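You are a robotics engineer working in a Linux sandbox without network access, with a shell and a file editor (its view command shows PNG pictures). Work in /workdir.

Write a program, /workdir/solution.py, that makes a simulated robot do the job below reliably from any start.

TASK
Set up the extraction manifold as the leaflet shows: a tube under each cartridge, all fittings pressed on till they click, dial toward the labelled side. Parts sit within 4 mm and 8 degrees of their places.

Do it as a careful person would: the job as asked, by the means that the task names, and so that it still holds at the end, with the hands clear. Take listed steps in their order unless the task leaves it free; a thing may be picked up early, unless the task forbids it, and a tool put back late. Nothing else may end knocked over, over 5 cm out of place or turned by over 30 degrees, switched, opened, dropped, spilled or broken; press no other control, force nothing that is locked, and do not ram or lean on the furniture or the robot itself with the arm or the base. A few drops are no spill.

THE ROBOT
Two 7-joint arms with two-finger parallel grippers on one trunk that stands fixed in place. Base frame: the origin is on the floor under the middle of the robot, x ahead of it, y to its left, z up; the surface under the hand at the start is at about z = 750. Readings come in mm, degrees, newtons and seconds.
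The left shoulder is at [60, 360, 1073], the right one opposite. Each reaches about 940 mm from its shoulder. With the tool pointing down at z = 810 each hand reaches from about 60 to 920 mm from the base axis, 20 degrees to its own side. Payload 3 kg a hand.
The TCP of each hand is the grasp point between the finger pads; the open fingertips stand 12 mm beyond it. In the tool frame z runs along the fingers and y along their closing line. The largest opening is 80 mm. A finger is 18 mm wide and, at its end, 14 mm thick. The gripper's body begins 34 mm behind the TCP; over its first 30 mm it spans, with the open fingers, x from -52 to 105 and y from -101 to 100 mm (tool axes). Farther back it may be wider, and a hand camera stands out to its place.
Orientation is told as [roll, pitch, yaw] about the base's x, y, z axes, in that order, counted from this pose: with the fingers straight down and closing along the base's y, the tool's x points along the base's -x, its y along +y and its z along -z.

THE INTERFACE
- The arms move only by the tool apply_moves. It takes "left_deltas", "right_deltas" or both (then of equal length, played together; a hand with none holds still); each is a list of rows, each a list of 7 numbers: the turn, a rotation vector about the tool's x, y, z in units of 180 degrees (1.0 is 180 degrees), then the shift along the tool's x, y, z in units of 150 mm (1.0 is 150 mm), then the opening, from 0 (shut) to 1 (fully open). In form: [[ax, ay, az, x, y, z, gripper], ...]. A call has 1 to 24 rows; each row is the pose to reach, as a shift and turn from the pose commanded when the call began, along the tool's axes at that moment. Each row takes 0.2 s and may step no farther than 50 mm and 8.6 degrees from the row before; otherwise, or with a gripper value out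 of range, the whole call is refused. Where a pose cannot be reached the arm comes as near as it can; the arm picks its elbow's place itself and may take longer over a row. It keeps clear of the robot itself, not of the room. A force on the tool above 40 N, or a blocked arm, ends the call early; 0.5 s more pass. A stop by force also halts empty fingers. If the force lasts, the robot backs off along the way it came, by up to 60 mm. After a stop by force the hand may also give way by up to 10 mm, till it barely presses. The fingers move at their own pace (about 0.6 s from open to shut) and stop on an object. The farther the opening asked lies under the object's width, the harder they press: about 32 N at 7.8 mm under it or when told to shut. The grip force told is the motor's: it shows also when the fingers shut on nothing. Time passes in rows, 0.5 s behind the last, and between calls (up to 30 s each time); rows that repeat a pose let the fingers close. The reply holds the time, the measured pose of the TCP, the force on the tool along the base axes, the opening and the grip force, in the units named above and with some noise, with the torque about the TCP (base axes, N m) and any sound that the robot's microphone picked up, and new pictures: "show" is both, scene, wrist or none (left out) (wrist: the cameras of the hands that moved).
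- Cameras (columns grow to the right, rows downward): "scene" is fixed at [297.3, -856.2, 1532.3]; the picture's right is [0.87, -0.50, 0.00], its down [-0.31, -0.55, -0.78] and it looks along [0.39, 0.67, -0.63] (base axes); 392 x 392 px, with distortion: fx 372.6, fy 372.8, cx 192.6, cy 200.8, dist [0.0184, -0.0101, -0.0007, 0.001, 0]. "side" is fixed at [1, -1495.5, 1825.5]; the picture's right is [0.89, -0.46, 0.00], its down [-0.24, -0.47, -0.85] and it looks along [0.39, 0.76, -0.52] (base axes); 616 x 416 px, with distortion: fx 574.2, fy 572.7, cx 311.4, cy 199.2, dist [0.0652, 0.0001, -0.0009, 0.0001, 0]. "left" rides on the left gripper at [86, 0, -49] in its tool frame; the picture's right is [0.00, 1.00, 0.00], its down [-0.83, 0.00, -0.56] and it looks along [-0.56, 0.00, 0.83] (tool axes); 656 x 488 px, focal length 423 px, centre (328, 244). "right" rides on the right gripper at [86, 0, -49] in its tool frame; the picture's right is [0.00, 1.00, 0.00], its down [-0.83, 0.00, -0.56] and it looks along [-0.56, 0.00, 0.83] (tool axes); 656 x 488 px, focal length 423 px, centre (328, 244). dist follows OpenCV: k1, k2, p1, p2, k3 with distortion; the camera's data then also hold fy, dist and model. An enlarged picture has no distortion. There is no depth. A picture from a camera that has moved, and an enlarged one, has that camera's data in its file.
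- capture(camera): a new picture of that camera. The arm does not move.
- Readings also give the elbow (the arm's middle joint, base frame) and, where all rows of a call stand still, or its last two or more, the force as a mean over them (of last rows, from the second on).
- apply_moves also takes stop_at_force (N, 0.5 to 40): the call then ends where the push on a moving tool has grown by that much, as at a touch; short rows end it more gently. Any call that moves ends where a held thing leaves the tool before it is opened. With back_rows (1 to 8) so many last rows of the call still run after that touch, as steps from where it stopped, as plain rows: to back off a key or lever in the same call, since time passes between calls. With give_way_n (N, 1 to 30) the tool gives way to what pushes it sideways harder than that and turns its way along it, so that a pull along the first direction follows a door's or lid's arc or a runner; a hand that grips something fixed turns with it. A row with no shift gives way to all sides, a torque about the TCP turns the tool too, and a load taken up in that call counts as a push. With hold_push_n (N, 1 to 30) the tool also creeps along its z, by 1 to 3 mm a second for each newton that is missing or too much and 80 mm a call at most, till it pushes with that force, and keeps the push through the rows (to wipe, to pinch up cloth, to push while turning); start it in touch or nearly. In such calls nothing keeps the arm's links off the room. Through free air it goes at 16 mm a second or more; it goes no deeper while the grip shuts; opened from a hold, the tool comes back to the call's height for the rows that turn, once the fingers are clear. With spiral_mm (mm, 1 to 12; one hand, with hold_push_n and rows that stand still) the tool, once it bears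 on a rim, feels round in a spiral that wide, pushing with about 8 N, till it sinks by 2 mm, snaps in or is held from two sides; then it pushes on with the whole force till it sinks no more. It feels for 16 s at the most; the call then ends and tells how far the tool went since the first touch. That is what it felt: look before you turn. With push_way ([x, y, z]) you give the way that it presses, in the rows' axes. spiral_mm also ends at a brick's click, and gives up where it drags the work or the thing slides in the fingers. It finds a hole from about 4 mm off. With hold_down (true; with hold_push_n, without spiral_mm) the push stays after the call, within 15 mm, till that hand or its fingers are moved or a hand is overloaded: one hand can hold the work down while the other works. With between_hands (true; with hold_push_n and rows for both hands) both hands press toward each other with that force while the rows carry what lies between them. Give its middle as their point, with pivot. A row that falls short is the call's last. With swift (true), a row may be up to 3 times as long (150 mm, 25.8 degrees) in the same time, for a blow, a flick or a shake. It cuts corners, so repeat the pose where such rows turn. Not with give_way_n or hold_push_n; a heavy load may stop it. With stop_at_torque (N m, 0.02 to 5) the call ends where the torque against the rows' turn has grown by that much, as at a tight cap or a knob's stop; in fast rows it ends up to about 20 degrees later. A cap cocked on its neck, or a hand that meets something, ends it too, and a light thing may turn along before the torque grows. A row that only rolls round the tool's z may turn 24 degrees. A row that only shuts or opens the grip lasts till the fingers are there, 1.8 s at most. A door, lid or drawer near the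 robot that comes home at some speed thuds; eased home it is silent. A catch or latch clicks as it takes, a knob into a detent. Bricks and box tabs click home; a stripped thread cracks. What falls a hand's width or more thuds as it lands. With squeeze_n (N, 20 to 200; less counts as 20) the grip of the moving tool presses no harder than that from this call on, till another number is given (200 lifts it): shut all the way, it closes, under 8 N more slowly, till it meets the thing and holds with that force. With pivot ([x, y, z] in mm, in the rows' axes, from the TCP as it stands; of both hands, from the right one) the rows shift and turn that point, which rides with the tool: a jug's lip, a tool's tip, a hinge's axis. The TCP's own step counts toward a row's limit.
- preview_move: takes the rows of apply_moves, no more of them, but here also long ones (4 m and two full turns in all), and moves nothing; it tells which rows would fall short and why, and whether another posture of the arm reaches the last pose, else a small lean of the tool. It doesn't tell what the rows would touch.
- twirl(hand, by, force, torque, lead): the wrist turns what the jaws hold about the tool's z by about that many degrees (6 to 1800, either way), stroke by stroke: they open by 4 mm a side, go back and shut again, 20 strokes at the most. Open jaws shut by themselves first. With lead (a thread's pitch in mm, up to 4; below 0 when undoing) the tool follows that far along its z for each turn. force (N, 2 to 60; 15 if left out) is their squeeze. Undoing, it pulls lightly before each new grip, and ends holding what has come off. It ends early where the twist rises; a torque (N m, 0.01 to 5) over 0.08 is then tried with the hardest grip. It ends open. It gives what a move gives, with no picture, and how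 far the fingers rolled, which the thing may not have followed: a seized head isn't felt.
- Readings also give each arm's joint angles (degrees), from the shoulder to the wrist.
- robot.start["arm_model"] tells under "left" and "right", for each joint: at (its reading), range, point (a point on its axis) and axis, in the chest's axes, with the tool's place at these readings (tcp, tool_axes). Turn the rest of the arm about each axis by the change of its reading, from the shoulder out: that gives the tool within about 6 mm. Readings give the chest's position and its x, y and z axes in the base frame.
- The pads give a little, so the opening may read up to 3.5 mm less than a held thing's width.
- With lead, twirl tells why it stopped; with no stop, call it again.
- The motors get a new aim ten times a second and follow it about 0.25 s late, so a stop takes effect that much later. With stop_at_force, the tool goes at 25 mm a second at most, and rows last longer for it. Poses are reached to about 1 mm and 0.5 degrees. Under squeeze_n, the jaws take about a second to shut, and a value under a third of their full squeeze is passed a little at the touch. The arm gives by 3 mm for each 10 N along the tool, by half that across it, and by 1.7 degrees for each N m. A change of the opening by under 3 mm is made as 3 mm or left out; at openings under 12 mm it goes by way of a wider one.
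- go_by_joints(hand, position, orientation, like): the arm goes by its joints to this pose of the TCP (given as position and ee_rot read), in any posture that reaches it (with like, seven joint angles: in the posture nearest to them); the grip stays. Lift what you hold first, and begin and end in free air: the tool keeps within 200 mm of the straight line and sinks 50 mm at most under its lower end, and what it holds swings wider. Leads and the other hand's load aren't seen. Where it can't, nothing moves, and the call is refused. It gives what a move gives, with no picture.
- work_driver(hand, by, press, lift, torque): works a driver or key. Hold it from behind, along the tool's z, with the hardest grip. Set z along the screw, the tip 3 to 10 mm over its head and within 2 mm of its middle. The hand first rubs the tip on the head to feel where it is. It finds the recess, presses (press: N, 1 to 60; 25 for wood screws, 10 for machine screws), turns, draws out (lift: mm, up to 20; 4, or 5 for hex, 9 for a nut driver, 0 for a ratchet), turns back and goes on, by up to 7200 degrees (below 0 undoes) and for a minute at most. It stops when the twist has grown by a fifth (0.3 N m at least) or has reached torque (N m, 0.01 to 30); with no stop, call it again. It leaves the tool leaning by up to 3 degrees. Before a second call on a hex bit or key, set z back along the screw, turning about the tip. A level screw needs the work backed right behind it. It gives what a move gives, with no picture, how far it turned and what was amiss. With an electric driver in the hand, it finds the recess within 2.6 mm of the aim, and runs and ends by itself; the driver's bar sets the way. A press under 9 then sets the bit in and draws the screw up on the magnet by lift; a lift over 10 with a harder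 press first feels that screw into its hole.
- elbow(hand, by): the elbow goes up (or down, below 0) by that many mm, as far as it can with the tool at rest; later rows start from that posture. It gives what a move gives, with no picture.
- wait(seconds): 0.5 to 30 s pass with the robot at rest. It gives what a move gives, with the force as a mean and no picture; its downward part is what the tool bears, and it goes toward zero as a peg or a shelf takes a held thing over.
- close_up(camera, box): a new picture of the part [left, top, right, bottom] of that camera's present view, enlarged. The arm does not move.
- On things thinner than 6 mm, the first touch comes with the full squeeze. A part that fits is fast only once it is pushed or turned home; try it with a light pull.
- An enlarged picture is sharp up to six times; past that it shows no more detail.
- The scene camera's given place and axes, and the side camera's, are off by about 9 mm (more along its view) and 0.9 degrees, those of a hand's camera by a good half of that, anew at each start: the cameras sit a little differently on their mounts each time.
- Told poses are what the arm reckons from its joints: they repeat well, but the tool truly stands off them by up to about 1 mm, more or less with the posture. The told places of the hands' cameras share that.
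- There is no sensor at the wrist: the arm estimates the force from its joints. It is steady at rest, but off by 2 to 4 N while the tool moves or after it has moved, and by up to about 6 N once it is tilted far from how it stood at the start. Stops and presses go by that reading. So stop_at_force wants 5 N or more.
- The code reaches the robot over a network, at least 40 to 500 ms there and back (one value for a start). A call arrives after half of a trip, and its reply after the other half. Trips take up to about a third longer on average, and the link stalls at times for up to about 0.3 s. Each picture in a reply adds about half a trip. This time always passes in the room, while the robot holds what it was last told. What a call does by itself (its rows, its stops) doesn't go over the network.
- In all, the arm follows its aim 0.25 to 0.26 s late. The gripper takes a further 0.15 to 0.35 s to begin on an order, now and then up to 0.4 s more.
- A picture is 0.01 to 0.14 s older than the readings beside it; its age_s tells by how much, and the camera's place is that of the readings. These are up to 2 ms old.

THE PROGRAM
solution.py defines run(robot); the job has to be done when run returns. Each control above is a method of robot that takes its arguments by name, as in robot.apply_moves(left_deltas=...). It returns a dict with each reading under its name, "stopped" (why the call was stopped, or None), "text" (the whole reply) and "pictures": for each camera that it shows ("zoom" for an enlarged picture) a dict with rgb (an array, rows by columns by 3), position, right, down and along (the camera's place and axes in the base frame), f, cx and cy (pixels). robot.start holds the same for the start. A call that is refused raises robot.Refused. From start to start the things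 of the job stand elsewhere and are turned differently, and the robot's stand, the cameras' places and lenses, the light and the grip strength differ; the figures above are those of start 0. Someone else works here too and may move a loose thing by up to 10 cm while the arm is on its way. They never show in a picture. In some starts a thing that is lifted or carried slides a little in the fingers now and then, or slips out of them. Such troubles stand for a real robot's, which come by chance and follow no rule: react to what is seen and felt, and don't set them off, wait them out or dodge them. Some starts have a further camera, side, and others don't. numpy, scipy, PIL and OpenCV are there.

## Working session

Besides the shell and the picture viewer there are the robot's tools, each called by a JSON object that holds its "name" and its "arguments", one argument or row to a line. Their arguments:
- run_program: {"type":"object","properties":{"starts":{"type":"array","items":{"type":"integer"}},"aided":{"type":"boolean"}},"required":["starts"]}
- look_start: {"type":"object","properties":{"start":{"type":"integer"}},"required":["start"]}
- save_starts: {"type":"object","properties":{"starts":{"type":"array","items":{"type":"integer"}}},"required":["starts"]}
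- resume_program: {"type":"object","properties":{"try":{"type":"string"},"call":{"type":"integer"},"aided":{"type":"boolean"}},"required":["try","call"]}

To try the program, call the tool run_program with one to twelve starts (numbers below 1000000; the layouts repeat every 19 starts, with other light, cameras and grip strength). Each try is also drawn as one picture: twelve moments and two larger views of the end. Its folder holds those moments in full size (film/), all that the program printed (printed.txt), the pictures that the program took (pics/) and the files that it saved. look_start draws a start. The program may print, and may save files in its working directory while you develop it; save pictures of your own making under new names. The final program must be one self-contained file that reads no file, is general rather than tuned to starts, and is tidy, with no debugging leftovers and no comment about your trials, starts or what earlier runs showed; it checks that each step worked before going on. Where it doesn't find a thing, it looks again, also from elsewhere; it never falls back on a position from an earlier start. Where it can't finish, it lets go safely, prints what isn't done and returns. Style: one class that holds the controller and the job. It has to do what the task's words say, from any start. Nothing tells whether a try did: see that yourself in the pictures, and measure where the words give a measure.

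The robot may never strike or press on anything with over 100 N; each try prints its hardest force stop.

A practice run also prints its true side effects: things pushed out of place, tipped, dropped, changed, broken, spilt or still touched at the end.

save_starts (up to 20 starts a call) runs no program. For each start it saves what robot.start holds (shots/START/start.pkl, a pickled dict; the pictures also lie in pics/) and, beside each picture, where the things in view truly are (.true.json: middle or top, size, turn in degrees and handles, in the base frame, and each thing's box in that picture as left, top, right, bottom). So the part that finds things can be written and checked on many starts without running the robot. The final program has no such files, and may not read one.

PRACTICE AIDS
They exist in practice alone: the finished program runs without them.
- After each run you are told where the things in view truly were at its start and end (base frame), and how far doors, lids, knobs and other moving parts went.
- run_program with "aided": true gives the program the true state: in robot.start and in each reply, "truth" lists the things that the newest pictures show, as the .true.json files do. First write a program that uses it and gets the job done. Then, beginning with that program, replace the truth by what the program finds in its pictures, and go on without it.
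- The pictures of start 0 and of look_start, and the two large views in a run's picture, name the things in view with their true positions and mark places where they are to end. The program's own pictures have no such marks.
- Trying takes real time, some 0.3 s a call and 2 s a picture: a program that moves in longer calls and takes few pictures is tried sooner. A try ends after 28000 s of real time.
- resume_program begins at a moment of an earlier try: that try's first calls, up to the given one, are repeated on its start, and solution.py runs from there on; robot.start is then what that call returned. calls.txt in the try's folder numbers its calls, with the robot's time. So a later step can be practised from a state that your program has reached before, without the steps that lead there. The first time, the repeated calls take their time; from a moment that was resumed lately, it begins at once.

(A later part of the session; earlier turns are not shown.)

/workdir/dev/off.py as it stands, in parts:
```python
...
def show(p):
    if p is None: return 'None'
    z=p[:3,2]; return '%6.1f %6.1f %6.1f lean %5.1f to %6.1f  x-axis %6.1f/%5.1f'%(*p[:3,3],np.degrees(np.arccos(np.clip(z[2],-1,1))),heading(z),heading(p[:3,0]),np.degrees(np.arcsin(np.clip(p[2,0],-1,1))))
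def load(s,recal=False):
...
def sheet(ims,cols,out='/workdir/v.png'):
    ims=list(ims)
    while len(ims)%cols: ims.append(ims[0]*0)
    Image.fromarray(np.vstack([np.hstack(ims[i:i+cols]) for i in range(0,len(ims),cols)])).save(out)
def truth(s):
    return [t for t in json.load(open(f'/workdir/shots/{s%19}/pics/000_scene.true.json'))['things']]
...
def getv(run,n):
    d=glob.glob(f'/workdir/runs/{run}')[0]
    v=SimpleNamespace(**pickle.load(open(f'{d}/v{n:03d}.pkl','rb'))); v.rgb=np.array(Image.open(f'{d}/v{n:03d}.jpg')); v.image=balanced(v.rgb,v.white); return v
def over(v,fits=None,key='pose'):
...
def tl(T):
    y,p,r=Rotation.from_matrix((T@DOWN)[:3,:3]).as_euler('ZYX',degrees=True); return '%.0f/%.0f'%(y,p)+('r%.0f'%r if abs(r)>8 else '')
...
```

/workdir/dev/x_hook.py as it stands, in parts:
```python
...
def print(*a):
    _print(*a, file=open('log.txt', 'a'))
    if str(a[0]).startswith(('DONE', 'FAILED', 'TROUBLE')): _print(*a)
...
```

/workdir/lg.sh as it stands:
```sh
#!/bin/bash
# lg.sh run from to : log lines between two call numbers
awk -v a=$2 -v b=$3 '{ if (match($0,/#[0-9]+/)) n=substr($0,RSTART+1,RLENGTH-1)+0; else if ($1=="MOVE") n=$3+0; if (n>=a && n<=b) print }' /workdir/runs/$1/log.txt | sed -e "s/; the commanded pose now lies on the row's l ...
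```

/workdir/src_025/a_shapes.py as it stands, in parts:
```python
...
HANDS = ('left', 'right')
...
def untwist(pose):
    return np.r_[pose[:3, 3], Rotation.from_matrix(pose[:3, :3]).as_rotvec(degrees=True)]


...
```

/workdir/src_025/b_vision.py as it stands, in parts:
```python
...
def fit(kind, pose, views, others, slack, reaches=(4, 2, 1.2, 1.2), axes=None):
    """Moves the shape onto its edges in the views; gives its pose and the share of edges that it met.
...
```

```bash
cd /workdir && export OMP_NUM_THREADS=1 && cat > n1.py <<'E'
exec(open('/workdir/dev/off.py').read())
for s in range(136,148):
    d=f'runs/025_start{s}'
    f=sorted(glob.glob(d+'/state*.pkl'))
    t=[t for t in truth(s) if 'rack' in t['name'] or 'tray' in t['name']]
    for g in (f[0],f[-1]):
        st=pickle.load(open(g,'rb'))[1]
        print(s,show(st['things']['rack'][1])[:62], {h:untwist(st['mount'][h]).round(2) for h in HANDS} if g==f[0] else '')
print([ (t['name'],t['centre'],t.get('turn')) for t in truth(136)][:6])
E
python n1.py; cat src/b_vision.py | sed -n 150,300p
```

```text
136  561.6   32.3  750.0 lean   0.0 to   84.7  x-axis    0.1/ -0.0 {'left': array([-7.51,  3.28,  4.63, -0.09,  0.26, -0.08]), 'right': array([-0.12, -3.41, -6.16, -0.19,  0.11,  0.09])}
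136  561.4   29.2  750.0 lean   0.0 to   48.7  x-axis   -0.1/ -0.0 
137  462.2  -16.3  750.0 lean   0.0 to  -82.2  x-axis    0.0/ -0.0 {'left': array([ 1.75,  2.27,  0.77,  0.06, -0.2 ,  0.01]), 'right': array([-3.82,  1.7 , 11.35,  0.56, -0.28,  0.65])}
137  462.1  -16.4  750.0 lean   0.0 to    6.9  x-axis    0.1/ -0.0 
138  512.3   84.4  750.0 lean   0.0 to  -64.2  x-axis    0.1/ -0.0 {'left': array([ 0.54,  2.82, -4.44,  0.09, -0.31,  0.45]), 'right': array([-4.17, -6.99, -0.69,  0.65, -0.3 , -0.31])}
138  512.9   84.2  750.0 lean   0.0 to  -34.4  x-axis    0.3/ -0.0 
139  512.0  -16.1  750.0 lean   0.0 to  -91.0  x-axis    0.1/  0.0 {'left': array([ 0.61,  1.46, -0.78, -0.08, -0.28, -0.25]), 'right': array([ 1.85,  2.94,  3.06, -0.46, -0.2 , -0.16])}
139  512.0  -16.1  750.0 lean   0.0 to  -91.0  x-axis    0.1/  0.0 
140  612.4  -66.2  750.0 lean   0.0 to  -66.0  x-axis    0.1/ -0.0 {'left': array([ 1.34,  0.24, -3.84, -0.37,  0.27, -0.05]), 'right': array([ 1.55, -1.94, -1.  ,  0.09,  0.04, -0.36])}
140  612.4  -66.8  750.0 lean   0.0 to    3.8  x-axis    0.3/ -0.0 
141  661.3  -65.9  750.0 lean   0.0 to  -31.8  x-axis   -0.0/ -0.0 {'left': array([-7.8 ,  5.04,  6.46, -0.19, -0.03,  0.53]), 'right': array([-1.71,  1.9 ,  5.61,  0.23, -0.35,  0.04])}
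141  663.2  -66.1  750.0 lean   0.0 to   -3.7  x-axis   -0.4/ -0.0 
142  562.2 -117.1  750.0 lean   0.0 to  -63.3  x-axis    0.2/ -0.0 {'left': array([ 1.33, -4.88,  2.94, -0.01, -0.73,  0.04]), 'right': array([-0.34, -0.97, 10.23, -0.03,  0.3 , -0.16])}
142  561.9 -117.5  750.0 lean   0.0 to  -37.9  x-axis   -1.2/ -0.0 
143  561.4  -66.1  750.0 lean   0.0 to  -87.6  x-axis    0.0/ -0.0 {'left': array([-3.23,  3.36,  1.05,  0.27, -0.1 ,  0.4 ]), 'right': array([ 3.85,  0.26, -0.03, -0.49,  0.42,  0.53])}
143  561.4  -65.9  750.0 lean   0.0 to   -5.0  x-axis   -0.0/ -0.0 
144  512.3   34.6  750.0 lean   0.0 to  -92.4  x-axis   -0.1/  0.0 {'left': array([-0.7 ,  1.74, -2.24, -0.18,  0.36, -0.06]), 'right': array([ 6.33,  3.11,  2.28, -0.3 ,  0.22, -0.08])}
144  513.5   35.0  750.0 lean   0.0 to  -45.2  x-axis    0.1/ -0.0 
145  462.3   83.7  750.0 lean   0.0 to  -72.1  x-axis    0.0/ -0.0 {'left': array([-4.63,  2.81,  5.38, -0.4 ,  0.23, -0.05]), 'right': array([ 5.65, -2.23,  0.78, -0.1 ,  0.65,  0.39])}
145  462.3   83.7  750.0 lean   0.0 to  -72.1  x-axis    0.0/ -0.0 
146  561.2  -16.3  750.0 lean   0.0 to  -76.7  x-axis    0.0/ -0.0 {'left': array([-2.22, -3.02,  0.82,  0.16, -0.31, -0.12]), 'right': array([ 1.21, -0.11, -2.54, -0.12, -0.47, -0.66])}
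146  561.4  -16.4  750.0 lean   0.0 to   -2.3  x-axis    0.1/ -0.0 
147  661.1   33.9  750.0 lean   0.0 to   22.9  x-axis    0.0/ -0.0 {'left': array([ 2.98, -2.55,  0.79,  0.21,  0.24, -0.3 ]), 'right': array([-0.55,  6.13,  5.9 , -0.3 ,  0.36,  0.21])}
147  661.1   33.9  750.0 lean   0.0 to   22.9  x-axis    0.0/ -0.0 
[('glass manifold tank', [666.0, -155.0, 811.0], None), ('white tube carrier', [577.0, -438.0, 805.0], None), ('white manifold lid', [692.0, -437.0, 775.0], None), ('amber test tube', [696.0, 244.0, 804.0], None), ('amber test tube', [696.0, 202.0, 804.0], None), ('amber test tube', [696.0, 160.0, 804.0], None)]
    lean = np.clip(radius / (norm(toward, axis=1, keepdims=True) + 1e-9), -1, 1)
    points = points + radius * (lean * unit(toward) + np.sqrt(1 - lean ** 2) * np.cross(way, unit(toward)))
    shown = inside(view, project(view, points), 6) & (np.abs((unit(points - eye) * way).sum(1)) < 0.98)
    points, way, own = points[shown], way[shown], own[shown]
    normals = unit(np.cross(way, points - eye))
    solids = stack(moved(pose, SHAPES[kind]) + others)
    (before, near), (after, far) = (cast(solids, eye, points + side * 0.35 * normals) for side in (-1, 1))
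    colours = np.append(solids.colour, NAMES.index('bench'))
    behind = np.where(before == own, far, near) - norm(points - eye, axis=1)
    kept = ((before == own) != (after == own)) & (behind > -2) & ((colours[before] != colours[after]) | (behind > 4))
    return points[kept], normals[kept], (TINTS[colours[after]] - TINTS[colours[before]])[kept]


def edge_shifts(view, points, normals, change, reach):
    """How far along its normal each edge truly lies, how clear it is there, and its pixel's size."""
    pixel = norm(points - view.pose[:3, 3], axis=1) / view.focal
    step = np.maximum(reach / 8, 0.6 * pixel)
    shifts = np.arange(-12, 13) * step[:, None]
    profile = sample(view.image, project(view, points[:, None] + shifts[..., None] * normals[:, None]))
    mean = profile.mean(1, keepdims=True)
    evenly = 10 * tints(mean + (profile - mean) / 10)  # linear in the colours, so that blur doesn't shift an edge
    slope = 3.76 * ndimage.gaussian_filter1d(evenly, 1.5, axis=1, order=1, mode='nearest')
    size = (change ** 2).sum(1, keepdims=True)
    clear = np.where(size > 0, np.einsum('nkc,nc->nk', slope, change) / (size + 1e-9), np.abs(slope[..., 2]) / 0.04)
    away = shifts / np.maximum(reach, 1.5 * pixel)[:, None]
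    rank = np.where(np.abs(away) <= 1, clear * (1 - 0.4 * away ** 2), -9)
    row, best = np.arange(len(points)), rank.argmax(1)
    before, peak, after = (clear[row, best + k] for k in (-1, 0, 1))
    return shifts[row, best] + step * summit(before, peak, after), np.clip(peak, 0, 1) * (peak >= np.maximum(before, after)), pixel


def in_the_way(kind, pose, view, others):
    """Those other solids that may hide the thing or lie behind it."""
    if not others:
        return []
    eye, solids, points = view.pose[:3, 3], stack(others), carry(pose, edge_points(kind)[::5, :3])
    rays = unit(points - eye)
    spread = norm(np.cross(rays[:, None], solids.middle - eye), axis=2).min(0)
    return list(itertools.compress(others, spread < norm(solids.half, axis=1) + 10))


def fit(kind, pose, views, others, slack, reaches=(4, 2, 1.2, 1.2), axes=None):
    """Moves the shape onto its edges in the views; gives its pose and the share of edges that it met.

    `slack` is how far it may shift along and turn about `axes` (if left out: level ones at its mark, x along
    a lying thing). A stopcock is also free to spin about its own axis.
    """
    if axes is None:
        axes = frame(*(pose @ SHAPES[kind][0][2])[:3, 3], heading(pose[:3, 2]))
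    slack = np.r_[slack, 30 * (kind == 'stopcock')]
    hiding = [in_the_way(kind, pose, view, view.hand + others) for view in views]
    first, step, stiff = inv(axes) @ pose, np.zeros(7), np.diag(1 / np.maximum(slack, 1e-4) ** 2)
    for reach in reaches:
        found = []
        for view, solids in zip(views, hiding):
            points, normals, change = outline(kind, pose, view, solids)
            if len(points):
                found.append((points, normals, change.any(1), *edge_shifts(view, points, normals, change, reach)))
        if sum(len(each[0]) for each in found) < 15:
            return pose, 0.0
        points, normals, coloured, shifts, clear, pixel = map(np.concatenate, zip(*found))
        spin = np.cross(points - pose[:3, 3], normals) @ pose[:3, 2]
        points, normals = carry(inv(axes), points) - step[:3], normals @ axes[:3, :3]
        lever, worth = np.c_[normals, np.radians(np.c_[np.cross(points, normals), spin])], np.where(coloured, 1, 0.3)
        weight = worth * np.minimum(clear / 0.4, 1) ** 2 / (0.12 + 0.5 * pixel) ** 2 * min(1, 5 * len(found) / worth.sum())
        scale, change = np.maximum(reach / 3, 0.7 * pixel), np.zeros(7)
        for wider in (3, 1.5, 1, 1):
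            robust = weight / (1 + ((shifts - lever @ change) / (wider * scale)) ** 2) ** 2
            change = np.linalg.solve(lever.T * robust @ lever + stiff, lever.T * robust @ shifts - stiff @ step)
        step += change
        pose = axes @ twist(step) @ first @ frame(yaw=step[6])
    met = np.minimum(clear / 0.3, 1) * np.exp(-((shifts - lever @ change) / np.maximum(reach / 2.5 + 0.3, 1.3 * pixel)) ** 2)
    return pose, float(met @ worth / (worth.sum() + 8))


def faint_proof(kind, pose, view, others):
    """How many more of the faint edges of a stopcock's handle, or of a cartridge's ends, are there than are wanting."""
    points, normals, change = outline(kind, pose, view, in_the_way(kind, pose, view, view.hand + others))
    faint = norm(carry(inv(pose), points)[:, :2], axis=1) > 6.3 if kind == 'stopcock' else ~change.any(1)
    if not faint.any():
        return 0
    shifts, clear, _ = edge_shifts(view, points[faint], normals[faint], change[faint], 1)
    return (np.minimum(clear / 0.3, 1) * np.exp(-(shifts / 0.8) ** 2) - 0.45).sum()


def best_fit(kind, poses, views, others, *how):
    """The best of the fits from several poses; in doubt, the one that is turned like the first."""
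    def merit(each):
        proofs = [faint_proof(kind, each[0], view, others) for view in views] if kind in ('stopcock', 'cartridge') else 0
        return each[1] + np.mean(proofs) / 100 - gap(each[0], poses[0])[1] / 9000

    fits = [fit(kind, pose, views, others, *how) for pose in poses]
    return max(fits, key=merit) if len(fits) > 1 else fits[0]


def spots(view, colour):
    """The middles of the patches of a colour, and of their halves, with their areas in pixels."""
    tint, wanted = tints(view.image)[..., :2], np.float32(TINTS[NAMES.index(colour), :2])
    along, across = np.moveaxis(tint @ np.array([wanted, [-wanted[1], wanted[0]]]).T, -1, 0)
    mask = (along > 0.42 * wanted @ wanted) & (np.abs(across) < 0.45 * along)
    mask = cv2.morphologyEx(mask.astype(np.uint8), cv2.MORPH_OPEN, np.ones((2, 2)))
    labels, _ = ndimage.label(cv2.morphologyEx(mask, cv2.MORPH_CLOSE, np.ones((3, 3))))
    for pixels in ndimage.value_indices(labels, ignore_value=0).values():
        pixels = np.array(pixels[::-1], float).T
        if len(pixels) >= 25:
            offsets = pixels - pixels.mean(0)
            side = offsets @ np.linalg.eigh(offsets.T @ offsets)[1][:, 1] > 0
            yield from ((part.mean(0), len(part)) for part in (pixels, pixels[side], pixels[~side]))


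def mark_areas(kind, poses, view):
    """How many pixels the thing's mark would fill at each of the poses."""
    _, is_rod, place, half = SHAPES[kind][0]
    sight = (inv(poses @ place) @ view.pose[:, 3])[:, :3]
    facing = np.abs(unit(sight))
    if is_rod:
        area = np.pi * half[0] ** 2 * facing[:, 2] + 4 * half[0] * half[2] * norm(facing[:, :2], axis=1)
    else:
        area = 4 * facing @ (half.prod() / half)
    return area * (view.focal / norm(sight, axis=1)) ** 2


@functools.lru_cache(maxsize=None)
def core_points(kind):
    """Points inside a shape's solids, and the tints that they should show."""
    shape = [solid for solid in SHAPES[kind] if NAMES[solid[0]] != 'glass']
    points = [carry(pose, np.outer((-0.75, -0.25, 0.25, 0.75), half * ((0, 0, 1) if is_rod else 1)))
              for _, is_rod, pose, half in shape]
    return np.vstack(points), np.repeat(TINTS[[solid[0] for solid in shape]], 4, 0)


def likeness(kind, poses, view):
    """A quick measure, up to 1, of how well the colours in the view suit the thing at each of the poses."""
    points, wanted = core_points(kind)
    pixels = project(view, points @ poses[:, :3, :3].transpose(0, 2, 1) + poses[:, None, :3, 3])
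    apart = norm(tints(sample(view.image, pixels)) - wanted, axis=2)
    worth = np.where(wanted.any(1), 1, 0.3)
    return (np.maximum(0, 1 - apart / 0.22) * inside(view, pixels)) @ worth / worth.sum()


def spun(kind, pose, step=60):
    """The pose and, for a stopcock, those with its handle elsewhere."""
    return [pose @ frame(yaw=spin) for spin in range(0, 360, step if kind == 'stopcock' else 360)]


def twins(kind, pose, step=60):
    """The pose and those that look much like it: with the handle elsewhere, or end for end."""
    mark = frame(*(pose @ SHAPES[kind][0][2])[:3, 3])
    ends = [pose, mark @ frame(yaw=180) @ inv(mark) @ pose] if kind == 'lid' or not upright(pose) else [pose]
    return [each for end in ends for each in spun(kind, end, step)]
```

```bash
cd /workdir && export OMP_NUM_THREADS=1 && cat > n2.py <<'E'
exec(open('/workdir/dev/off.py').read())
d='runs/025_start136'
last=None
for g in sorted(glob.glob(d+'/state*.pkl')):
    st=pickle.load(open(g,'rb'))[1]; s=show(st['things']['rack'][1])[:20]+show(st['things']['rack'][1])[-12:]
    if s!=last: print(g[-8:-4],s)
    last=s
for n in (30,32,156,191,228,230,264,267,302,305,353):
    v=getv('025_start136',n); f=[f for f in v.fits if f['kind']=='rack'][0]
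    p,sc=fit('rack',f['before'],[v],f['others'],np.array([8,8,3,0.05,0.05,0.3]),(9,6,4,2,1.2,1.2),f['axes'])
    print(n,tl(v.tool),'old %.2f'%f['score'],'free %.2f'%sc,(p-f['before'])[:3,3],'abs',p[:3,3])
E
python n2.py; W=150 ./lg.sh 025_start136 26 38 | cut -c1-120; W=150 ./lg.sh 025_start136 226 250 | cut -c1-120
```

```text
0016  561.6   32.3  750.0   0.1/ -0.0
0291  561.4   31.5  750.0   0.0/ -0.0
0329  561.8   31.1  750.0   0.1/ -0.0
0673  561.4   29.2  750.0  -0.1/ -0.0
30 45/-39 old 0.14 free 0.44 [1.91 1.75 1.2 ] abs [563.46  34.1  751.19]
32 44/-39 old 0.29 free 0.35 [-0.21 -0.71  2.41] abs [561.35  31.63 752.41]
156 -74/0 old 0.49 free 0.50 [ 0.3   0.01 -0.58] abs [561.85  32.36 749.41]
191 -60/-0 old 0.50 free 0.53 [ 0.55  0.74 -1.15] abs [562.1   33.09 748.85]
228 56/-40 old 0.38 free 0.41 [0.1  0.69 0.22] abs [561.65  33.03 750.21]
230 58/-40 old 0.39 free 0.37 [-0.28  5.22  0.34] abs [561.28  37.57 750.34]
264 4/-40 old 0.03 free 0.48 [2.16 1.46 1.57] abs [563.71  33.8  751.56]
267 49/-40 old 0.01 free 0.48 [2.06 0.36 1.93] abs [563.62  32.71 751.93]
302 27/-39 old 0.01 free 0.48 [2.38 1.81 1.72] abs [563.82  33.31 751.72]
305 48/-39 old 0.01 free 0.55 [1.79 1.2  2.24] abs [563.22  32.69 752.23]
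353 27/-40 old 0.41 free 0.42 [0.44 1.7  0.32] abs [562.27  32.78 750.31]
 #26 t70 l n1 p[ 544.9 -245.1 766.2] F[ 0.7 -1.7 0.6] o10.8 g33 
 #27 t73 l n8 sw p[ 544.8 -244.9 1026.2] F[ 1.6 -1.4 -0.5] o10.8 g34 
 joints [104.3 25.2 -66.5 116. -20.4 52. 98.2] asked [104.8 25.8 -67.2 116. -19.3 51.7 97.4]
 #28 t79 l go_by n0 p[ 554.5 25.2 1026.5] F[ 2.2 -3.1 -0.9] o10.8 g34 
 #29 t81 l n5 sw p[554.5 25.4 834.3] F[ 3.1 -1.9 2.3] o10.8 g33 
 fit v30 plug 0.73 d[ 0.2 -0.1 -0.1] r[-0.5 -0.4 0.6]
 fit v30 rack 0.14 d[1.7 1.6 0.3] r[ 0. -0. -0.]
 #31 t83 l n5 p[554.3 25.2 794.7] F[ 3. -1.5 1.8] o10.8 g33 
 fit v32 plug 0.83 d[-0.3 -0.5 0. ] r[-0.9 0.6 0.2]
 fit v32 rack 0.29 d[2.2 2.2 0.4] r[ 0. -0. 0.]
 #33 t85 l n3 p[554.1 24.4 791.4] F[ 1.3 -0.8 17.3] o10.8 g33 {'T': [0.19, 0.22, 0.32]}
 #34 t86 l n1 p[554. 24.9 791.5] F[ 3. -2.9 4.6] o10.8 g33 {'T': [0.14, 0.24, 0.28]}
 #35 t104 l n4 {'hold_push_n': 8, 'spiral_mm': 4} p[555.6 25.6 783.2] F[ 0.4 0. 10.1] o10.8 g33 {'the left tool went sin
 #36 t105 l n1 p[555.6 25.6 783.3] F[ 2.5 -1.5 0.6] o10.8 g33 
 #37 t106 l n1 p[555.6 25.6 783.3] F[ 1.4 -0.7 5.3] o10.8 g33 {'T': [0.31, 0.1, 0.22]}
 #38 t107 l n1 p[555.6 25.6 783.3] F[ 1.9 -1.3 3. ] o10.8 g33 
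 #226 t456 r go_by n0 p[ 555.5 65.9 1050.3] F[-1.5 -0.2 -2.5] o10.8 g34 
 #227 t458 r n6 sw p[556.5 66.4 843.7] F[-1.5 -0.2 -0.6] o10.8 g33 
 fit v228 stopcock 0.77 d[-0. -0.3 0.3] r[-0.1 -0.2 -2. ]
 fit v228 rack 0.38 d[0.1 0.6 0.1] r[ 0. -0. -0.]
 #229 t461 r n5 p[556.4 66.5 801.4] F[-1. 1. -0.2] o10.8 g33 
 fit v230 stopcock 0.79 d[-0.2 0.2 0.2] r[ 0.4 0.2 -0.1]
 fit v230 rack 0.39 d[0. 0.6 0.2] r[ 0. -0. -0.]
 #231 t462 r n3 p[556.6 66.1 793.8] F[-0.3 1.5 -0.5] o10.8 g34 
 #232 t463 r n1 p[556.7 66.1 790.1] F[-0.9 1.8 3.7] o10.8 g33 
 #233 t465 r n1 p[556.7 66.6 788.3] F[-0.3 0.6 0.1] o33.8 g0 
 #234 t466 r n4 p[556.3 66.5 833.7] F[-0.9 0.3 -2.6] o33.8 g0 
 fit v235 stopcock 0.84 d[0.4 0.6 1.2] r[0.1 0. 0.2]
MOVE call 235 t466 step 7: stopcock 4 right 45/-0>92/0 to lid [ 0. 81. 20.] cost 0.1 
 #236 t469 r n6 sw p[ 556. 65.2 1058.2] F[-0.5 0.3 -4. ] o21.9 g0 {'T': [0.05, -0.17, -0.02]}
 joints [39.6 20.9 1.5 92. -0.4 67.2 -4. ] asked [39.9 21. 1.1 91.8 -0.3 67.1 -4.2]
 #237 t472 r go_by n0 p[ 561.1 74.7 1059.1] F[ 0.5 1.5 -1. ] o21.9 g0 
 #238 t474 r n6 sw p[563.8 74.4 853. ] F[0.4 0.5 1.3] o21.9 g0 
 fit v239 stopcock 0.84 d[ 0.3 -0. 0.8] r[-0.2 -0.2 0. ]
 #240 t476 r n3 p[561.2 75.3 820.1] F[-0.6 2. 0.2] o21.9 g0 
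 #241 t478 r n5 {F10} p[562.9 74.8 793.7] F[1.5 1. 0.3] o21.9 g0 
 #242 t479 r n1 p[562.6 74.9 793.9] F[1.1 0.9 0.1] o11.1 g33 
 #243 t482 r n13 sw p[664.4 -85. 947.6] F[ 0.5 0.8 -1.8] o11.1 g33 
 fit v244 stopcock 0.77 d[-0.4 0.3 0.4] r[ 0.4 0.3 -1.1]
 fit v244 lid 0.87 d[-0.8 0.6 0.1] r[ 0. 0. -0.]
 #245 t484 r n2 p[663.6 -84.1 932.3] F[ 0.9 1.3 -0.3] o11.1 g33 
 fit v246 stopcock 0.80 d[0.2 0.1 0.7] r[ 0.1 -0.1 1.6]
 fit v246 lid 0.89 d[-0.7 0.6 0.2] r[ 0. 0. -0.]
 #247 t490 r n24 {F24} p[663.8 -84.6 921.4] F[-0.1 2.8 0.4] o11.3 g34 stopped in row 22: FORCE {'heard': 'snap'}
 #248 t491 r n1 p[663.8 -84.6 921.4] F[ 0.5 3.2 -0.2] o34.3 g0 
 #249 t493 r n4 p[663.3 -84.2 966.4] F[ 0.4 0.8 -1.3] o34.3 g0 
 fit v250 stopcock 0.86 d[-0.2 -0.9 0.7] r[-0.2 0.4 -0.5]
MOVE call 250 t493 step 8: stopcock 1 left -109/51>13/-39 to rack [ 0. 42. 5.] cost 1.9 
```

```bash
cd /workdir && for a in "138 322 333" "142 490 501" "143 418 426" "143 466 477" "143 530 538" "144 186 197" "144 540 548" "146 140 149" "141 404 417"; do set -- $a; echo "== $1"; W=125 ./lg.sh 025_start$1 $2 $3 | grep -v "joints \["; done
```

```text
== 138
 #322 t562 r go_by n0 p[ 462.2 256.3 1072.5] F[-0.7 -0.8 2. ] o22.1 g0 
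 #323 t564 r n7 sw p[463.5 254.7 823.8] F[-0.9 -0.1 3.1] o22.1 g0 
 fit v324 stopcock 0.83 d[-0.2 -0.1 0.2] r[ 0.5 0.5 -0.4]
 #325 t566 r n3 p[462.6 255.4 788.3] F[0.1 0.7 0.4] o22.1 g0 
 #326 t568 r n5 {F10} p[463. 254.4 763.2] F[-0.3 0.1 0.9] o22.1 g0 
 #327 t569 r n1 p[462.6 254.7 763.1] F[ 0. -0.5 0.7] o11.1 g28 
 #328 t573 r n17 sw p[424.9 184.5 780.6] F[0.8 0.1 0.8] o11.1 g28 
 #329 t575 r n4 {F8} p[425.1 185.1 763.2] F[ 0. -0.4 1.8] o11.1 g28 
 #330 t576 r n1 p[425. 185.2 763.5] F[-0.4 -0.4 1.8] o34.1 g0 
 #331 t578 r n4 p[424.3 184.5 808.9] F[0.5 0.8 0.5] o34.1 g0 
 fit v332 stopcock 0.16 d[ 3. 1. -0.] r[-95.8 145.6 -0.1]
TROUBLE step 11 call 332 the stopcock is not where it should be
 #333 t580 r n8 sw p[ 424.4 184. 1064.5] F[0.3 1.4 0.3] o34.1 g0 
== 142
 #491 t954 r n2 p[ 670.5 -250. 980.8] F[ 1.9 0.6 -0.8] o14.6 g36 
 fit v492 cartridge 0.84 d[ 0.1 0.1 -0.1] r[ 0.1 -0. 0. ]
 fit v492 stopcock 0.72 d[1.3 0.3 0. ] r[ 0. 0. -2.5]
 #493 t959 r n24 {F24} p[ 671.6 -248.8 969.5] F[1.1 0.4 2.6] o14.6 g36 stopped in row 21: FORCE {'heard': 'snap'}
 #494 t961 r n1 p[ 670.2 -249. 968.4] F[ 0.4 2.3 -0.3] o37.7 g0 
 #495 t962 r n4 p[ 670.6 -248.3 1013.9] F[1.8 0.9 0.8] o37.7 g0 
 fit v496 cartridge 0.91 d[0.8 0.3 0.2] r[0. 0.2 0.4]
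MOVE call 496 t962 step 15: cartridge 5 right 143/52>15/-37 to rack [68. 42. 4.] cost 1.4 
 #497 t965 r n3 sw p[ 670.3 -248. 1131.2] F[2.3 0.7 0.3] o25.5 g0 
 #498 t967 r go_by n0 p[ 454.8 9.6 1131.1] F[-0.3 -0.9 0.1] o25.5 g0 
 #499 t970 r n9 sw p[454.1 9.6 806.1] F[ 0.3 -0.2 0.8] o25.5 g0 
 fit v500 cartridge 0.35 d[-2.1 -6.6 0. ] r[-0. -0. -5.5]
TROUBLE step 15 call 500 the cartridge is not where it should be
 #501 t973 r n10 sw p[ 453.8 9.7 1136.5] F[ 1.4 -0.4 0.8] o25.5 g0 
== 143
 #418 t816 r n1 p[630.2 59.4 807.5] F[0.2 0.3 0.2] o37.2 g0 
 #419 t818 r n4 p[629.7 59.7 853.1] F[-0.2 -0.7 0.8] o37.2 g0 
 fit v420 cartridge 0.91 d[ 1.1 -0.6 0.2] r[-0. -0.3 -0. ]
MOVE call 420 t818 step 11: stopcock 3 right 158/-0>68/1 to rack [-71.8 110.8 6. ] cost 2.4 
 #421 t822 r n9 sw p[ 512.8 -103.7 822.8] F[0.5 1.3 0.6] o22.3 g0 
 fit v422 stopcock 0.85 d[-0.2 0.3 -0. ] r[-1.1 0.3 -0.1]
 #423 t824 r n3 p[ 512.6 -102.6 788.6] F[1. 0. 1.4] o22.3 g0 
 #424 t826 r n5 {F10} p[ 512.5 -102.6 782.4] F[ 0.6 -1. 1.8] o22.3 g0 stopped in row 3: FORCE 
 #425 t827 r n3 p[ 512. -102.9 822.9] F[0.3 0.7 0.4] o22.3 g0 
TROUBLE step 11 call 425 the hand met something on its way to the stopcock
 #426 t832 r n22 sw p[ 250.1 -680.2 1100.4] F[0.7 0. 0.4] o22.3 g0 
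== 143
MOVE call 466 t902 step 11: stopcock 3 right 164/-0>74/0 to rack [-74. 111.6 6. ] cost 1.5 
 #467 t909 r n17 sw p[503. -83.4 822.6] F[0.6 0.2 1.2] o22.3 g0 
 fit v468 stopcock 0.86 d[-0.1 0.3 -0.1] r[-0.5 -0. 0. ]
 #469 t911 r n3 p[502.4 -84.5 787.1] F[1.8 0.7 1. ] o22.3 g0 
 #470 t913 r n5 {F10} p[504.6 -84.3 763.7] F[1.5 0.6 1.5] o22.3 g0 
 #471 t914 r n1 p[504.6 -84.4 763.8] F[1.5 0.6 1.5] o10.5 g33 
 #472 t918 r n14 sw p[478.6 11.1 781.7] F[ 1.3 -0.4 -0.2] o10.5 g33 
 #473 t920 r n4 {F8} p[477.4 10.5 764.5] F[-0.3 -0.5 0.1] o10.5 g33 
 #474 t921 r n1 p[477.4 10.6 764.7] F[-0.2 -0.5 0. ] o33.5 g0 
 #475 t923 r n4 p[477.2 10.8 810.2] F[ 0. -0.2 0.5] o33.5 g0 
 fit v476 stopcock 0.25 d[-15.5 -40.7 -0. ] r[ 27.6 -7.2 -176.4]
TROUBLE step 11 call 476 the stopcock is not where it should be
 #477 t929 r n24 sw p[ 247.8 -678.4 1101.3] F[-0.4 0.3 0.3] o33.5 g0 
== 143
 #530 t1045 r n17 sw p[ 249. -679.6 1100.8] F[ 0.3 -0.3 0.9] o33.8 g0 
 #531 t1050 l n18 sw p[646.2 225. 822.3] F[0.6 0. 0.5] o21.7 g0 
 fit v532 plug 0.84 d[0.5 0.2 0.1] r[ 0.3 0.4 -0.5]
 #533 t1052 l n3 p[646.7 224.2 787.9] F[ 1.8 -0.6 0.9] o21.7 g0 
 #534 t1054 l n5 {F10} p[646.3 224.8 762.9] F[ 1.1 -0.8 1.4] o21.7 g0 
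 #535 t1055 l n1 p[646.3 224.8 762.8] F[ 1.2 -0.8 1.3] o0.0 g26 
 #536 t1057 l n1 p[646.3 224.8 762.8] F[ 1. -0.8 1.5] o22.0 g0 
 #537 t1059 l n4 p[645.9 225.3 822.4] F[ 0.7 -0.4 -3.1] o22.0 g0 
TROUBLE step 12 call 537 the plug was missed
 #538 t1061 l n8 sw p[ 645.2 225.9 1077.7] F[-0.6 0.3 0.5] o22.0 g0 
== 144
 #186 t292 r go_by n0 p[ 502.9 33. 1050.7] F[0.1 0.8 0. ] o10.7 g34 
 #187 t294 r n6 sw p[502.6 31.6 842.7] F[-0.1 0.2 0.1] o10.7 g35 
 fit v188 stopcock 0.74 d[-0.3 0.7 -0.2] r[ 1.1 0.6 -8. ]
MOVE call 188 t294 step 7: stopcock 4 right 11/-39>107/-39 to lid [ 0. 81. 20.] cost 0.2 
 #189 t296 r n7 sw p[ 502.5 31.7 1078. ] F[ 1.5 0.5 -0.5] o10.7 g34 
 #190 t302 r go_by n0 p[ 626.7 -88.1 1077.5] F[-0.7 1.2 1.1] o10.7 g34 
 #191 t303 r n4 sw p[626.2 -87.7 944.7] F[1.6 0.3 1.6] o10.7 g34 
 fit v192 stopcock 0.84 d[ 0.8 -0.4 -0.3] r[-0.6 -1.1 2.5]
 fit v192 lid 0.70 d[-2. 1.5 0.5] r[-0. 0. 0.]
 #193 t304 r n2 p[622.8 -86.7 931.3] F[2.5 1. 1.4] o10.7 g34 
 fit v194 stopcock 0.85 d[ 0.3 -0.5 0.2] r[-0.4 -0.2 -0.5]
 fit v194 lid 0.76 d[-1.9 1.4 1.3] r[-0. -0. 0.1]
 #195 t308 r n24 {F24} p[625.3 -87. 927.4] F[ 1.4 -0.4 0.2] o10.7 g34 stopped in row 13: FORCE 
 #196 t309 r n1 p[623.2 -86.3 942.2] F[0.4 0.9 1.2] o10.7 g34 
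TROUBLE step 7 call 196 the stopcock does not go in
 #197 t309 r n1 p[623.3 -86.1 942.5] F[0.6 1. 1.5] o10.7 g34 
== 144
 #540 t894 l go_by n0 p[ 669.1 66.9 1153.8] F[-2.7 0.6 0.3] o52.2 g0 
 #541 t897 l n7 sw p[668.8 64.4 878.8] F[-2.1 0.2 0.1] o52.2 g0 
 fit v542 gauge 0.75 d[ 0.5 -0.4 -0.5] r[0.1 0.1 0.4]
 #543 t899 l n3 p[659. 48.3 849.6] F[-2.4 -0.4 1.1] o52.2 g0 
 #544 t900 l n5 {F10} p[652.6 36.1 828.3] F[-2. -0.1 1.2] o52.2 g0 
 #545 t902 l n1 p[652.8 36.1 828.5] F[-1.3 -0.8 1.8] o40.7 g34 
 #546 t906 l n14 sw p[ 664.4 -160.4 956.5] F[-2.4 0.6 0.1] o40.7 g34 
 fit v547 gauge 0.69 d[-0.8 -0.4 -0.6] r[0.2 0.5 0.3]
 fit v547 lid 0.24 d[-1.5 -1.3 0. ] r[ 0. -0. 0.]
TROUBLE step 18 call 547 the lid is not where it was
 #548 t906 l n1 p[ 664.4 -160.5 956.3] F[-2.1 0.1 0. ] o40.7 g34 
== 146
 #140 t258 r n1 p[ 677.2 -230.7 905.5] F[-1.7 1.1 2. ] o17.9 g31 
 #141 t260 r n1 p[ 677.3 -230.8 904.7] F[-1.1 1.1 2.5] o40.6 g0 
 #142 t261 r n4 p[ 677. -230.5 949.4] F[-0.1 -0.4 1.7] o40.6 g0 
 fit v143 lid 0.62 d[1.1 0.3 0. ] r[-0. -0. 0.1]
MOVE call 143 t261 step 7: stopcock 4 left 16/51>-3/-39 to rack [0. 0. 5.] cost 1.3 
 #144 t267 r n18 sw p[ 248.7 -679.2 1100.4] F[-0.3 -0.2 1.5] o40.6 g0 
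 #145 t269 l n1 sw p[ 248.2 658.5 1101.8] F[-1.2 1.7 -2.4] o22.1 g0 
 #146 t272 l go_by n0 p[ 534.2 266.7 1053.2] F[-0.9 0.8 -4.4] o22.1 g0 {'T': [0.06, 0.3, 0.06]}
 #147 t274 l n7 sw p[532.3 267.4 802.7] F[-0.8 1.5 -1.1] o22.1 g0 
 fit v148 stopcock 0.01 d[-0.3 0.9 0. ] r[-58.1 -16.1 -0.9]
TROUBLE step 7 call 148 the stopcock is not where it should be
 #149 t279 l n18 sw p[ 250.4 660.3 1099.4] F[-2.2 1.9 -3.3] o22.1 g0 
== 141
 #404 t680 r n5 {F10} p[663.6 -66.2 793.7] F[ 0.6 -0.6 -0.8] o22.0 g0 
 #405 t682 r n1 p[663.5 -66.2 793.6] F[ 0.6 -0.6 -0.7] o11.2 g32 
 #406 t687 r n22 sw p[ 754. -314.5 947.9] F[ 0.3 -0.2 -0.1] o11.2 g32 
 fit v407 stopcock 0.80 d[-0.1 -0.2 0.6] r[-0.1 0.1 0.4]
 fit v407 lid 0.84 d[-0.6 -0.1 0.3] r[ 0. -0. -0.1]
 #408 t688 r n2 p[ 754.2 -314.4 932.8] F[ 0. -0.1 -0.3] o11.2 g32 
 fit v409 stopcock 0.86 d[-0.1 0.3 0.8] r[0.4 0.3 0.8]
 fit v409 lid 0.85 d[-0.5 -0.1 0.5] r[ 0. -0. -0.1]
 #410 t690 r n24 {F24} p[ 754.8 -312.9 926.4] F[ 0.6 -0.7 -0.6] o0.0 g25 stopped in row 6: the held thing left the tool 
 #411 t691 r n1 p[ 754.3 -314. 931. ] F[ 1. -0.5 -1.7] o0.0 g25 
 #412 t696 r n24 {F33} p[ 755.7 -313.7 904.4] F[ 0.9 -0.2 3.9] o0.0 g25 
 #413 t698 r n5 p[ 753.7 -313.9 929.6] F[ 0. 0.3 -2.5] o0.0 g25 
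 #414 t703 r n24 {F38} p[ 755.2 -313.8 904.5] F[0.8 0. 2.5] o0.0 g25 
 #415 t704 r n5 p[ 755.2 -314.3 929.5] F[ 0.1 0.5 -2.4] o0.0 g25 
 #416 t705 r n1 p[ 754.2 -313.5 943.8] F[ 0.9 -0.3 -2.9] o0.0 g25 
TROUBLE step 11 call 416 the stopcock does not go in
 #417 t706 r n1 p[ 754.2 -313.4 943.8] F[ 0.9 -0.2 -3.1] o0.0 g25 
```

```bash
cd /workdir && cat vv.py; cat > n3.py <<'E'
exec(open('/workdir/dev/off.py').read())
ims=[]
for a in sys.argv[1:]:
    r,n=a.split(':'); v=getv('*'+r,int(n)) 
    im=cv2.resize(over(v),(480,357)); cv2.putText(im,a,(2,14),0,0.5,(255,0,255),2); ims.append(im)
sheet(ims,3)
E
python n3.py t138:324 t138:332 t142:500 t143:422 t143:476 t143:532 t144:192 t144:194 t144:547
```

```text
exec(open('/workdir/dev/off.py').read())
ims=[]
for a in sys.argv[1:]:
    if not a.rstrip('r').isdigit(): run=a; continue
    v=getv(run,int(a.rstrip('r'))); im=np.ascontiguousarray(v.rgb[::-1,::-1]) if a.endswith('r') else over(v)
    cv2.putText(im,run[-7:]+' '+a,(5,18),0,0.6,(255,0,255),2); ims.append(cv2.resize(im,(656,488) if len(sys.argv)<8 else (480,357),interpolation=cv2.INTER_AREA))
sheet(ims,2 if len(ims)<5 else 3)
```

View /workdir/v.png

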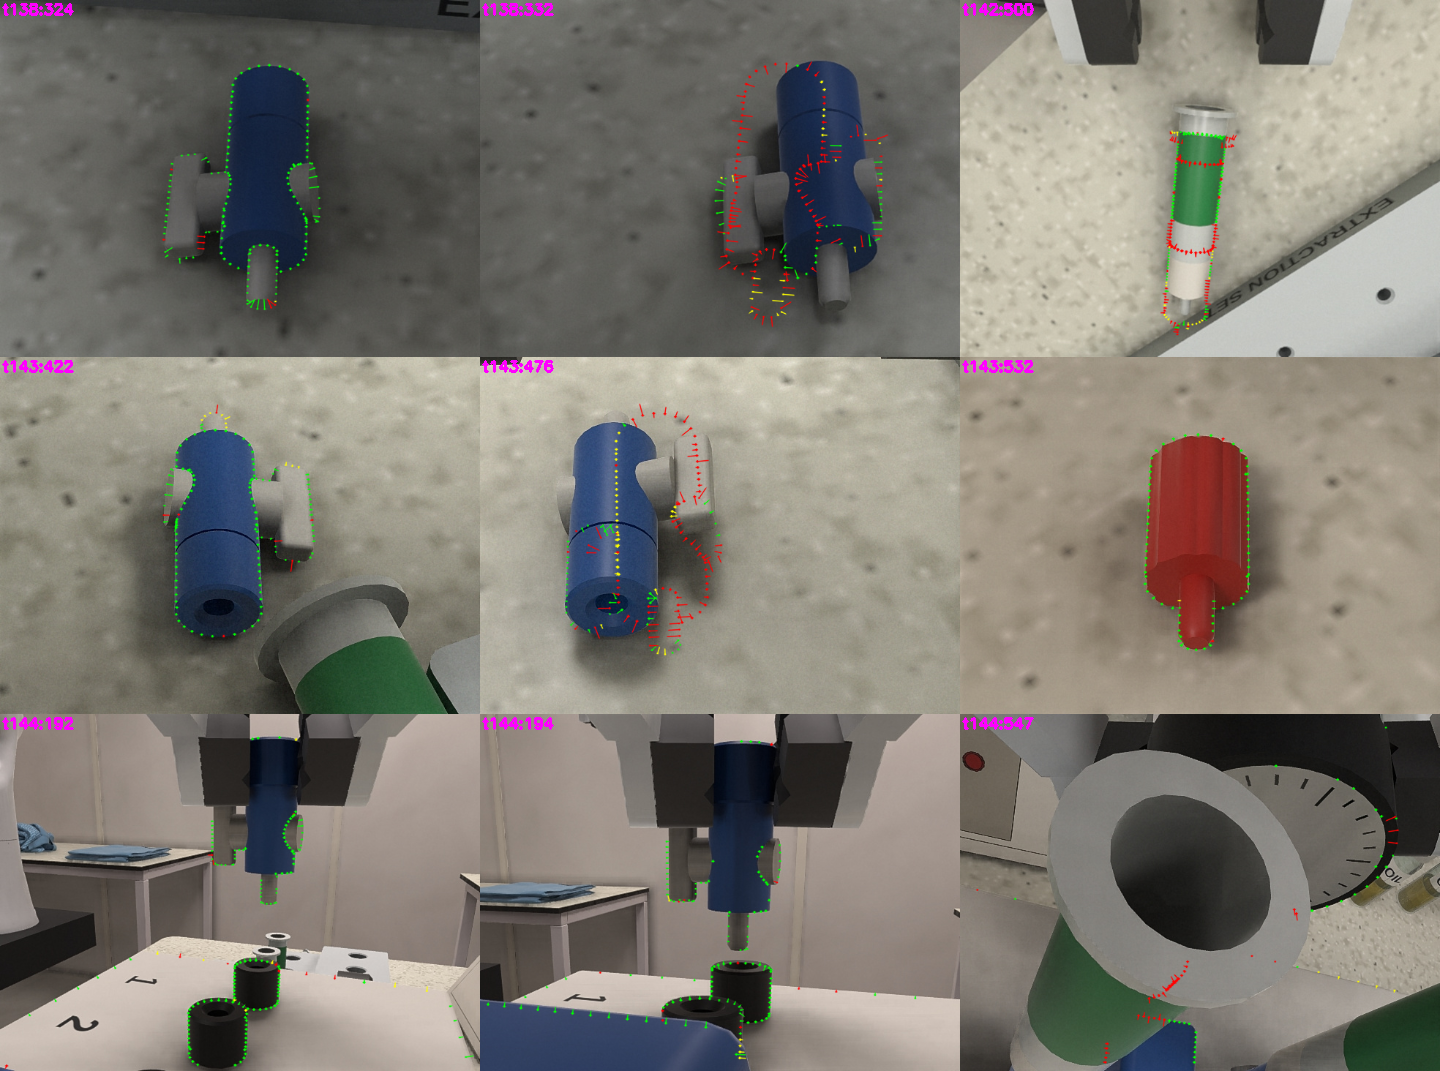

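```bash
cd /workdir && export OMP_NUM_THREADS=1 && cat m9.py; python m9.py 2>&1 | tail -45 | cut -c1-200; grep -n "def room_around" -A22 src/a_shapes.py; grep -n "KEEP_OUT" -B1 -A3 src/a_shapes.py
```

```text
exec(open('/workdir/dev/off.py').read())
# slips: where the hand was, where the thing was found
for d in sorted(glob.glob('runs/01[5-9]_*')+glob.glob('runs/02[0-5]_*')):
    if not os.path.exists(d+'/log.txt'): continue
    L=open(d+'/log.txt').read().split('\n'); mv=None
    S=sorted(glob.glob(d+'/state*.pkl'))
    for i,l in enumerate(L):
        if l.startswith('MOVE'): mv=l; t0=None; rows=[]
        m=re.match(r'   #(\d+) t(\d+) (.) (\w+) n(\d+) (.*)p\[([^\]]*)\].* o([\d.]+) g(\d+) (.*)',l)
        if not m or not mv: continue
        if t0 is None and int(m[9])>15 and m[5]=='1' and float(m[8])>3: t0=int(m[2]); p0=np.array(m[7].split(),float); rows=[]; continue
        if t0 is not None: rows.append(m[4][:2]+m[5])
        if 'left the tool' in l:
            call=int(m[1]); p=np.array(m[7].split(),float); name=re.search(r': (\w+( \d)?) (left|right)',mv)[1]
            before=[f for f in S if int(f[-8:-4])<=call][-1]; after=[f for f in S if int(f[-8:-4])>call]
            def P(f):
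                st=pickle.load(open(f,'rb'))[1]; job=ManifoldJob.__new__(ManifoldJob); vars(job).update(st)
                return job,{n:(job.pose(n)@SHAPES[kind_of(n)][0][2])[:3,3] for n in job.things if job.base(n) and job.things[job.base(n)][0] not in HANDS}
            jb,B=P(before); end='?'
            if after:
                ja,A=P(after[0]); new=[a for n,a in A.items() if kind_of(n)==kind_of(name) and all(norm(a-b)>12 for k,b in B.items() if k!=name and kind_of(k)==kind_of(name))]
                end=' '.join('d%s=%.0f z%.0f'%(np.round(a-p)[:2],norm((a-p)[:2]),a[2]-750) for a in new) or 'LOST'
            r=carry(inv(jb.pose('rack')),p)
            row=re.search(r'row (\d+)',l)
            print(d[5:],name[:5],'dt%d'%(int(m[2])-(t0 or 0)),*rows,'row',row and row[1],'from',np.round(p0-p),'at rack',np.round(r),end)
017_start0 stopc dt6 ap23 row 23 from [ -79.  212. -153.] at rack [  81. -213.  197.] LOST
017_start10 carri dt2 ap14 row 5 from [   1.   -0. -137.] at rack [  22. -501.  230.] d[-0.  1.]=1 z87
017_start4 stopc dt4 ap3 go0 row None from [ -13. -262.  -67.] at rack [-68. 207. 103.] ?
019_start102 gauge dt2 ap15 row 6 from [   1.    0. -167.] at rack [139.   1. 246.] d[  76. -126.]=147 z9
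019_start107 stopc dt7 ap24 ap10 row 6 from [ 103.   50. -110.] at rack [ -86. -213.  125.] d[  5. -85.]=85 z6
019_start114 tube  dt1 ap10 row 5 from [  -0.    2. -116.] at rack [134. 125. 211.] d[1. 2.]=2 z47
022_start111 carri dt1 ap15 row 5 from [  -0.    0. -127.] at rack [  14. -512.  221.] d[ 0. -2.]=2 z87
022_start113 gauge dt2 ap11 row 6 from [  0.  -2. -45.] at rack [134.   4. 124.] LOST
022_start113 stopc dt4 ap9 go0 row None from [  -4.    8. -296.] at rack [-77.  24. 312.] LOST
022_start122 stopc dt3 ap9 row 9 from [  -0.    1. -310.] at rack [-52. 275. 326.] d[-43.  47.]=63 z6
024_start124 plug  dt4 ap16 ap4 row 1 from [164. 248. -16.] at rack [-79.  45.  29.] d[-1.  0.]=1 z6
024_start128 tube  dt2 ap13 row 4 from [ -0.  -1. -93.] at rack [134.  42. 193.] d[ 0. -0.]=0 z48
024_start130 stopc dt5 ap8 go0 row None from [  14. -206. -273.] at rack [-13.  -9. 288.] d[ 31. 188.]=191 z20
024_start132 stopc dt8 ap9 go0 ap6 row 5 from [ -85.  284. -102.] at rack [ -7.   6. 117.] d[ 7. -6.]=9 z28
025_start140 stopc dt5 ap24 row 22 from [  80. -139. -103.] at rack [-79. -61. 118.] LOST
025_start141 stopc dt8 ap22 ap2 ap24 row 6 from [ -91.  247. -133.] at rack [  94. -247.  176.] d[-25.  11.]=27 z138
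025_start141 plug  dt5 ap9 go0 row None from [ -10.  -52. -283.] at rack [ -98. -191.  298.] LOST
025_start146 stopc dt3 ap14 row 11 from [ 13.  29. -35.] at rack [-91. -92.  48.] d[12.  3.]=13 z5
186:def room_around(pose, balls, solids, most):
187-    """The least distance from the balls to the solids and (but for hollow balls) to the bench, told up to `most`."""
188-    points, radii = carry(pose, balls[:, :3]), balls[:, 3]
189-    room = min(most, (points[:, 2] - radii).min() - BENCH) if radii[0] >= 0 else most
190-    extent = np.einsum('mij,mj->mi', np.abs(solids.turn), solids.half) + most + radii.max()
191-    for k in np.flatnonzero(((solids.middle + extent > points.min(0)) & (solids.middle - extent < points.max(0))).all(1)):
192-        local = (points - solids.middle[k]) @ solids.turn[k]
193-        beyond = np.abs(local) - solids.half[k]
194-        if solids.is_rod[k]:
195-            beyond = np.c_[np.hypot(local[:, 0], local[:, 1]) - solids.half[k, 0], beyond[:, 2]]
196-        outside = np.maximum(beyond, 0)
197-        distance = np.sqrt(np.einsum('ni,ni->n', outside, outside))
198-        room = min(room, (np.where(distance > 0, distance, -1) - radii).min())
199-        if room < 0:
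200-            break
201-    return room
202-
203-
204-def cast(solids, eye, points):
205-    """For the rays from the eye through the points: the first solid met and how far off it is."""
206-    rays, away = unit(points - eye), eye - solids.middle
207-    close = (away ** 2 - solids.half ** 2).sum(1) < (rays @ away.T) ** 2
208-    ray, solid = np.nonzero(close & (solids.colour != NAMES.index('glass')))
140-# Behind the rack stand the leaflet and other people's things: the arms keep out of there.
141:KEEP_OUT = [box('glass', (0, 600), (-1500, 1500), (0, 700), frame(224, pitch=16))]
142-
143-
144-def hand_shape(opening):
```

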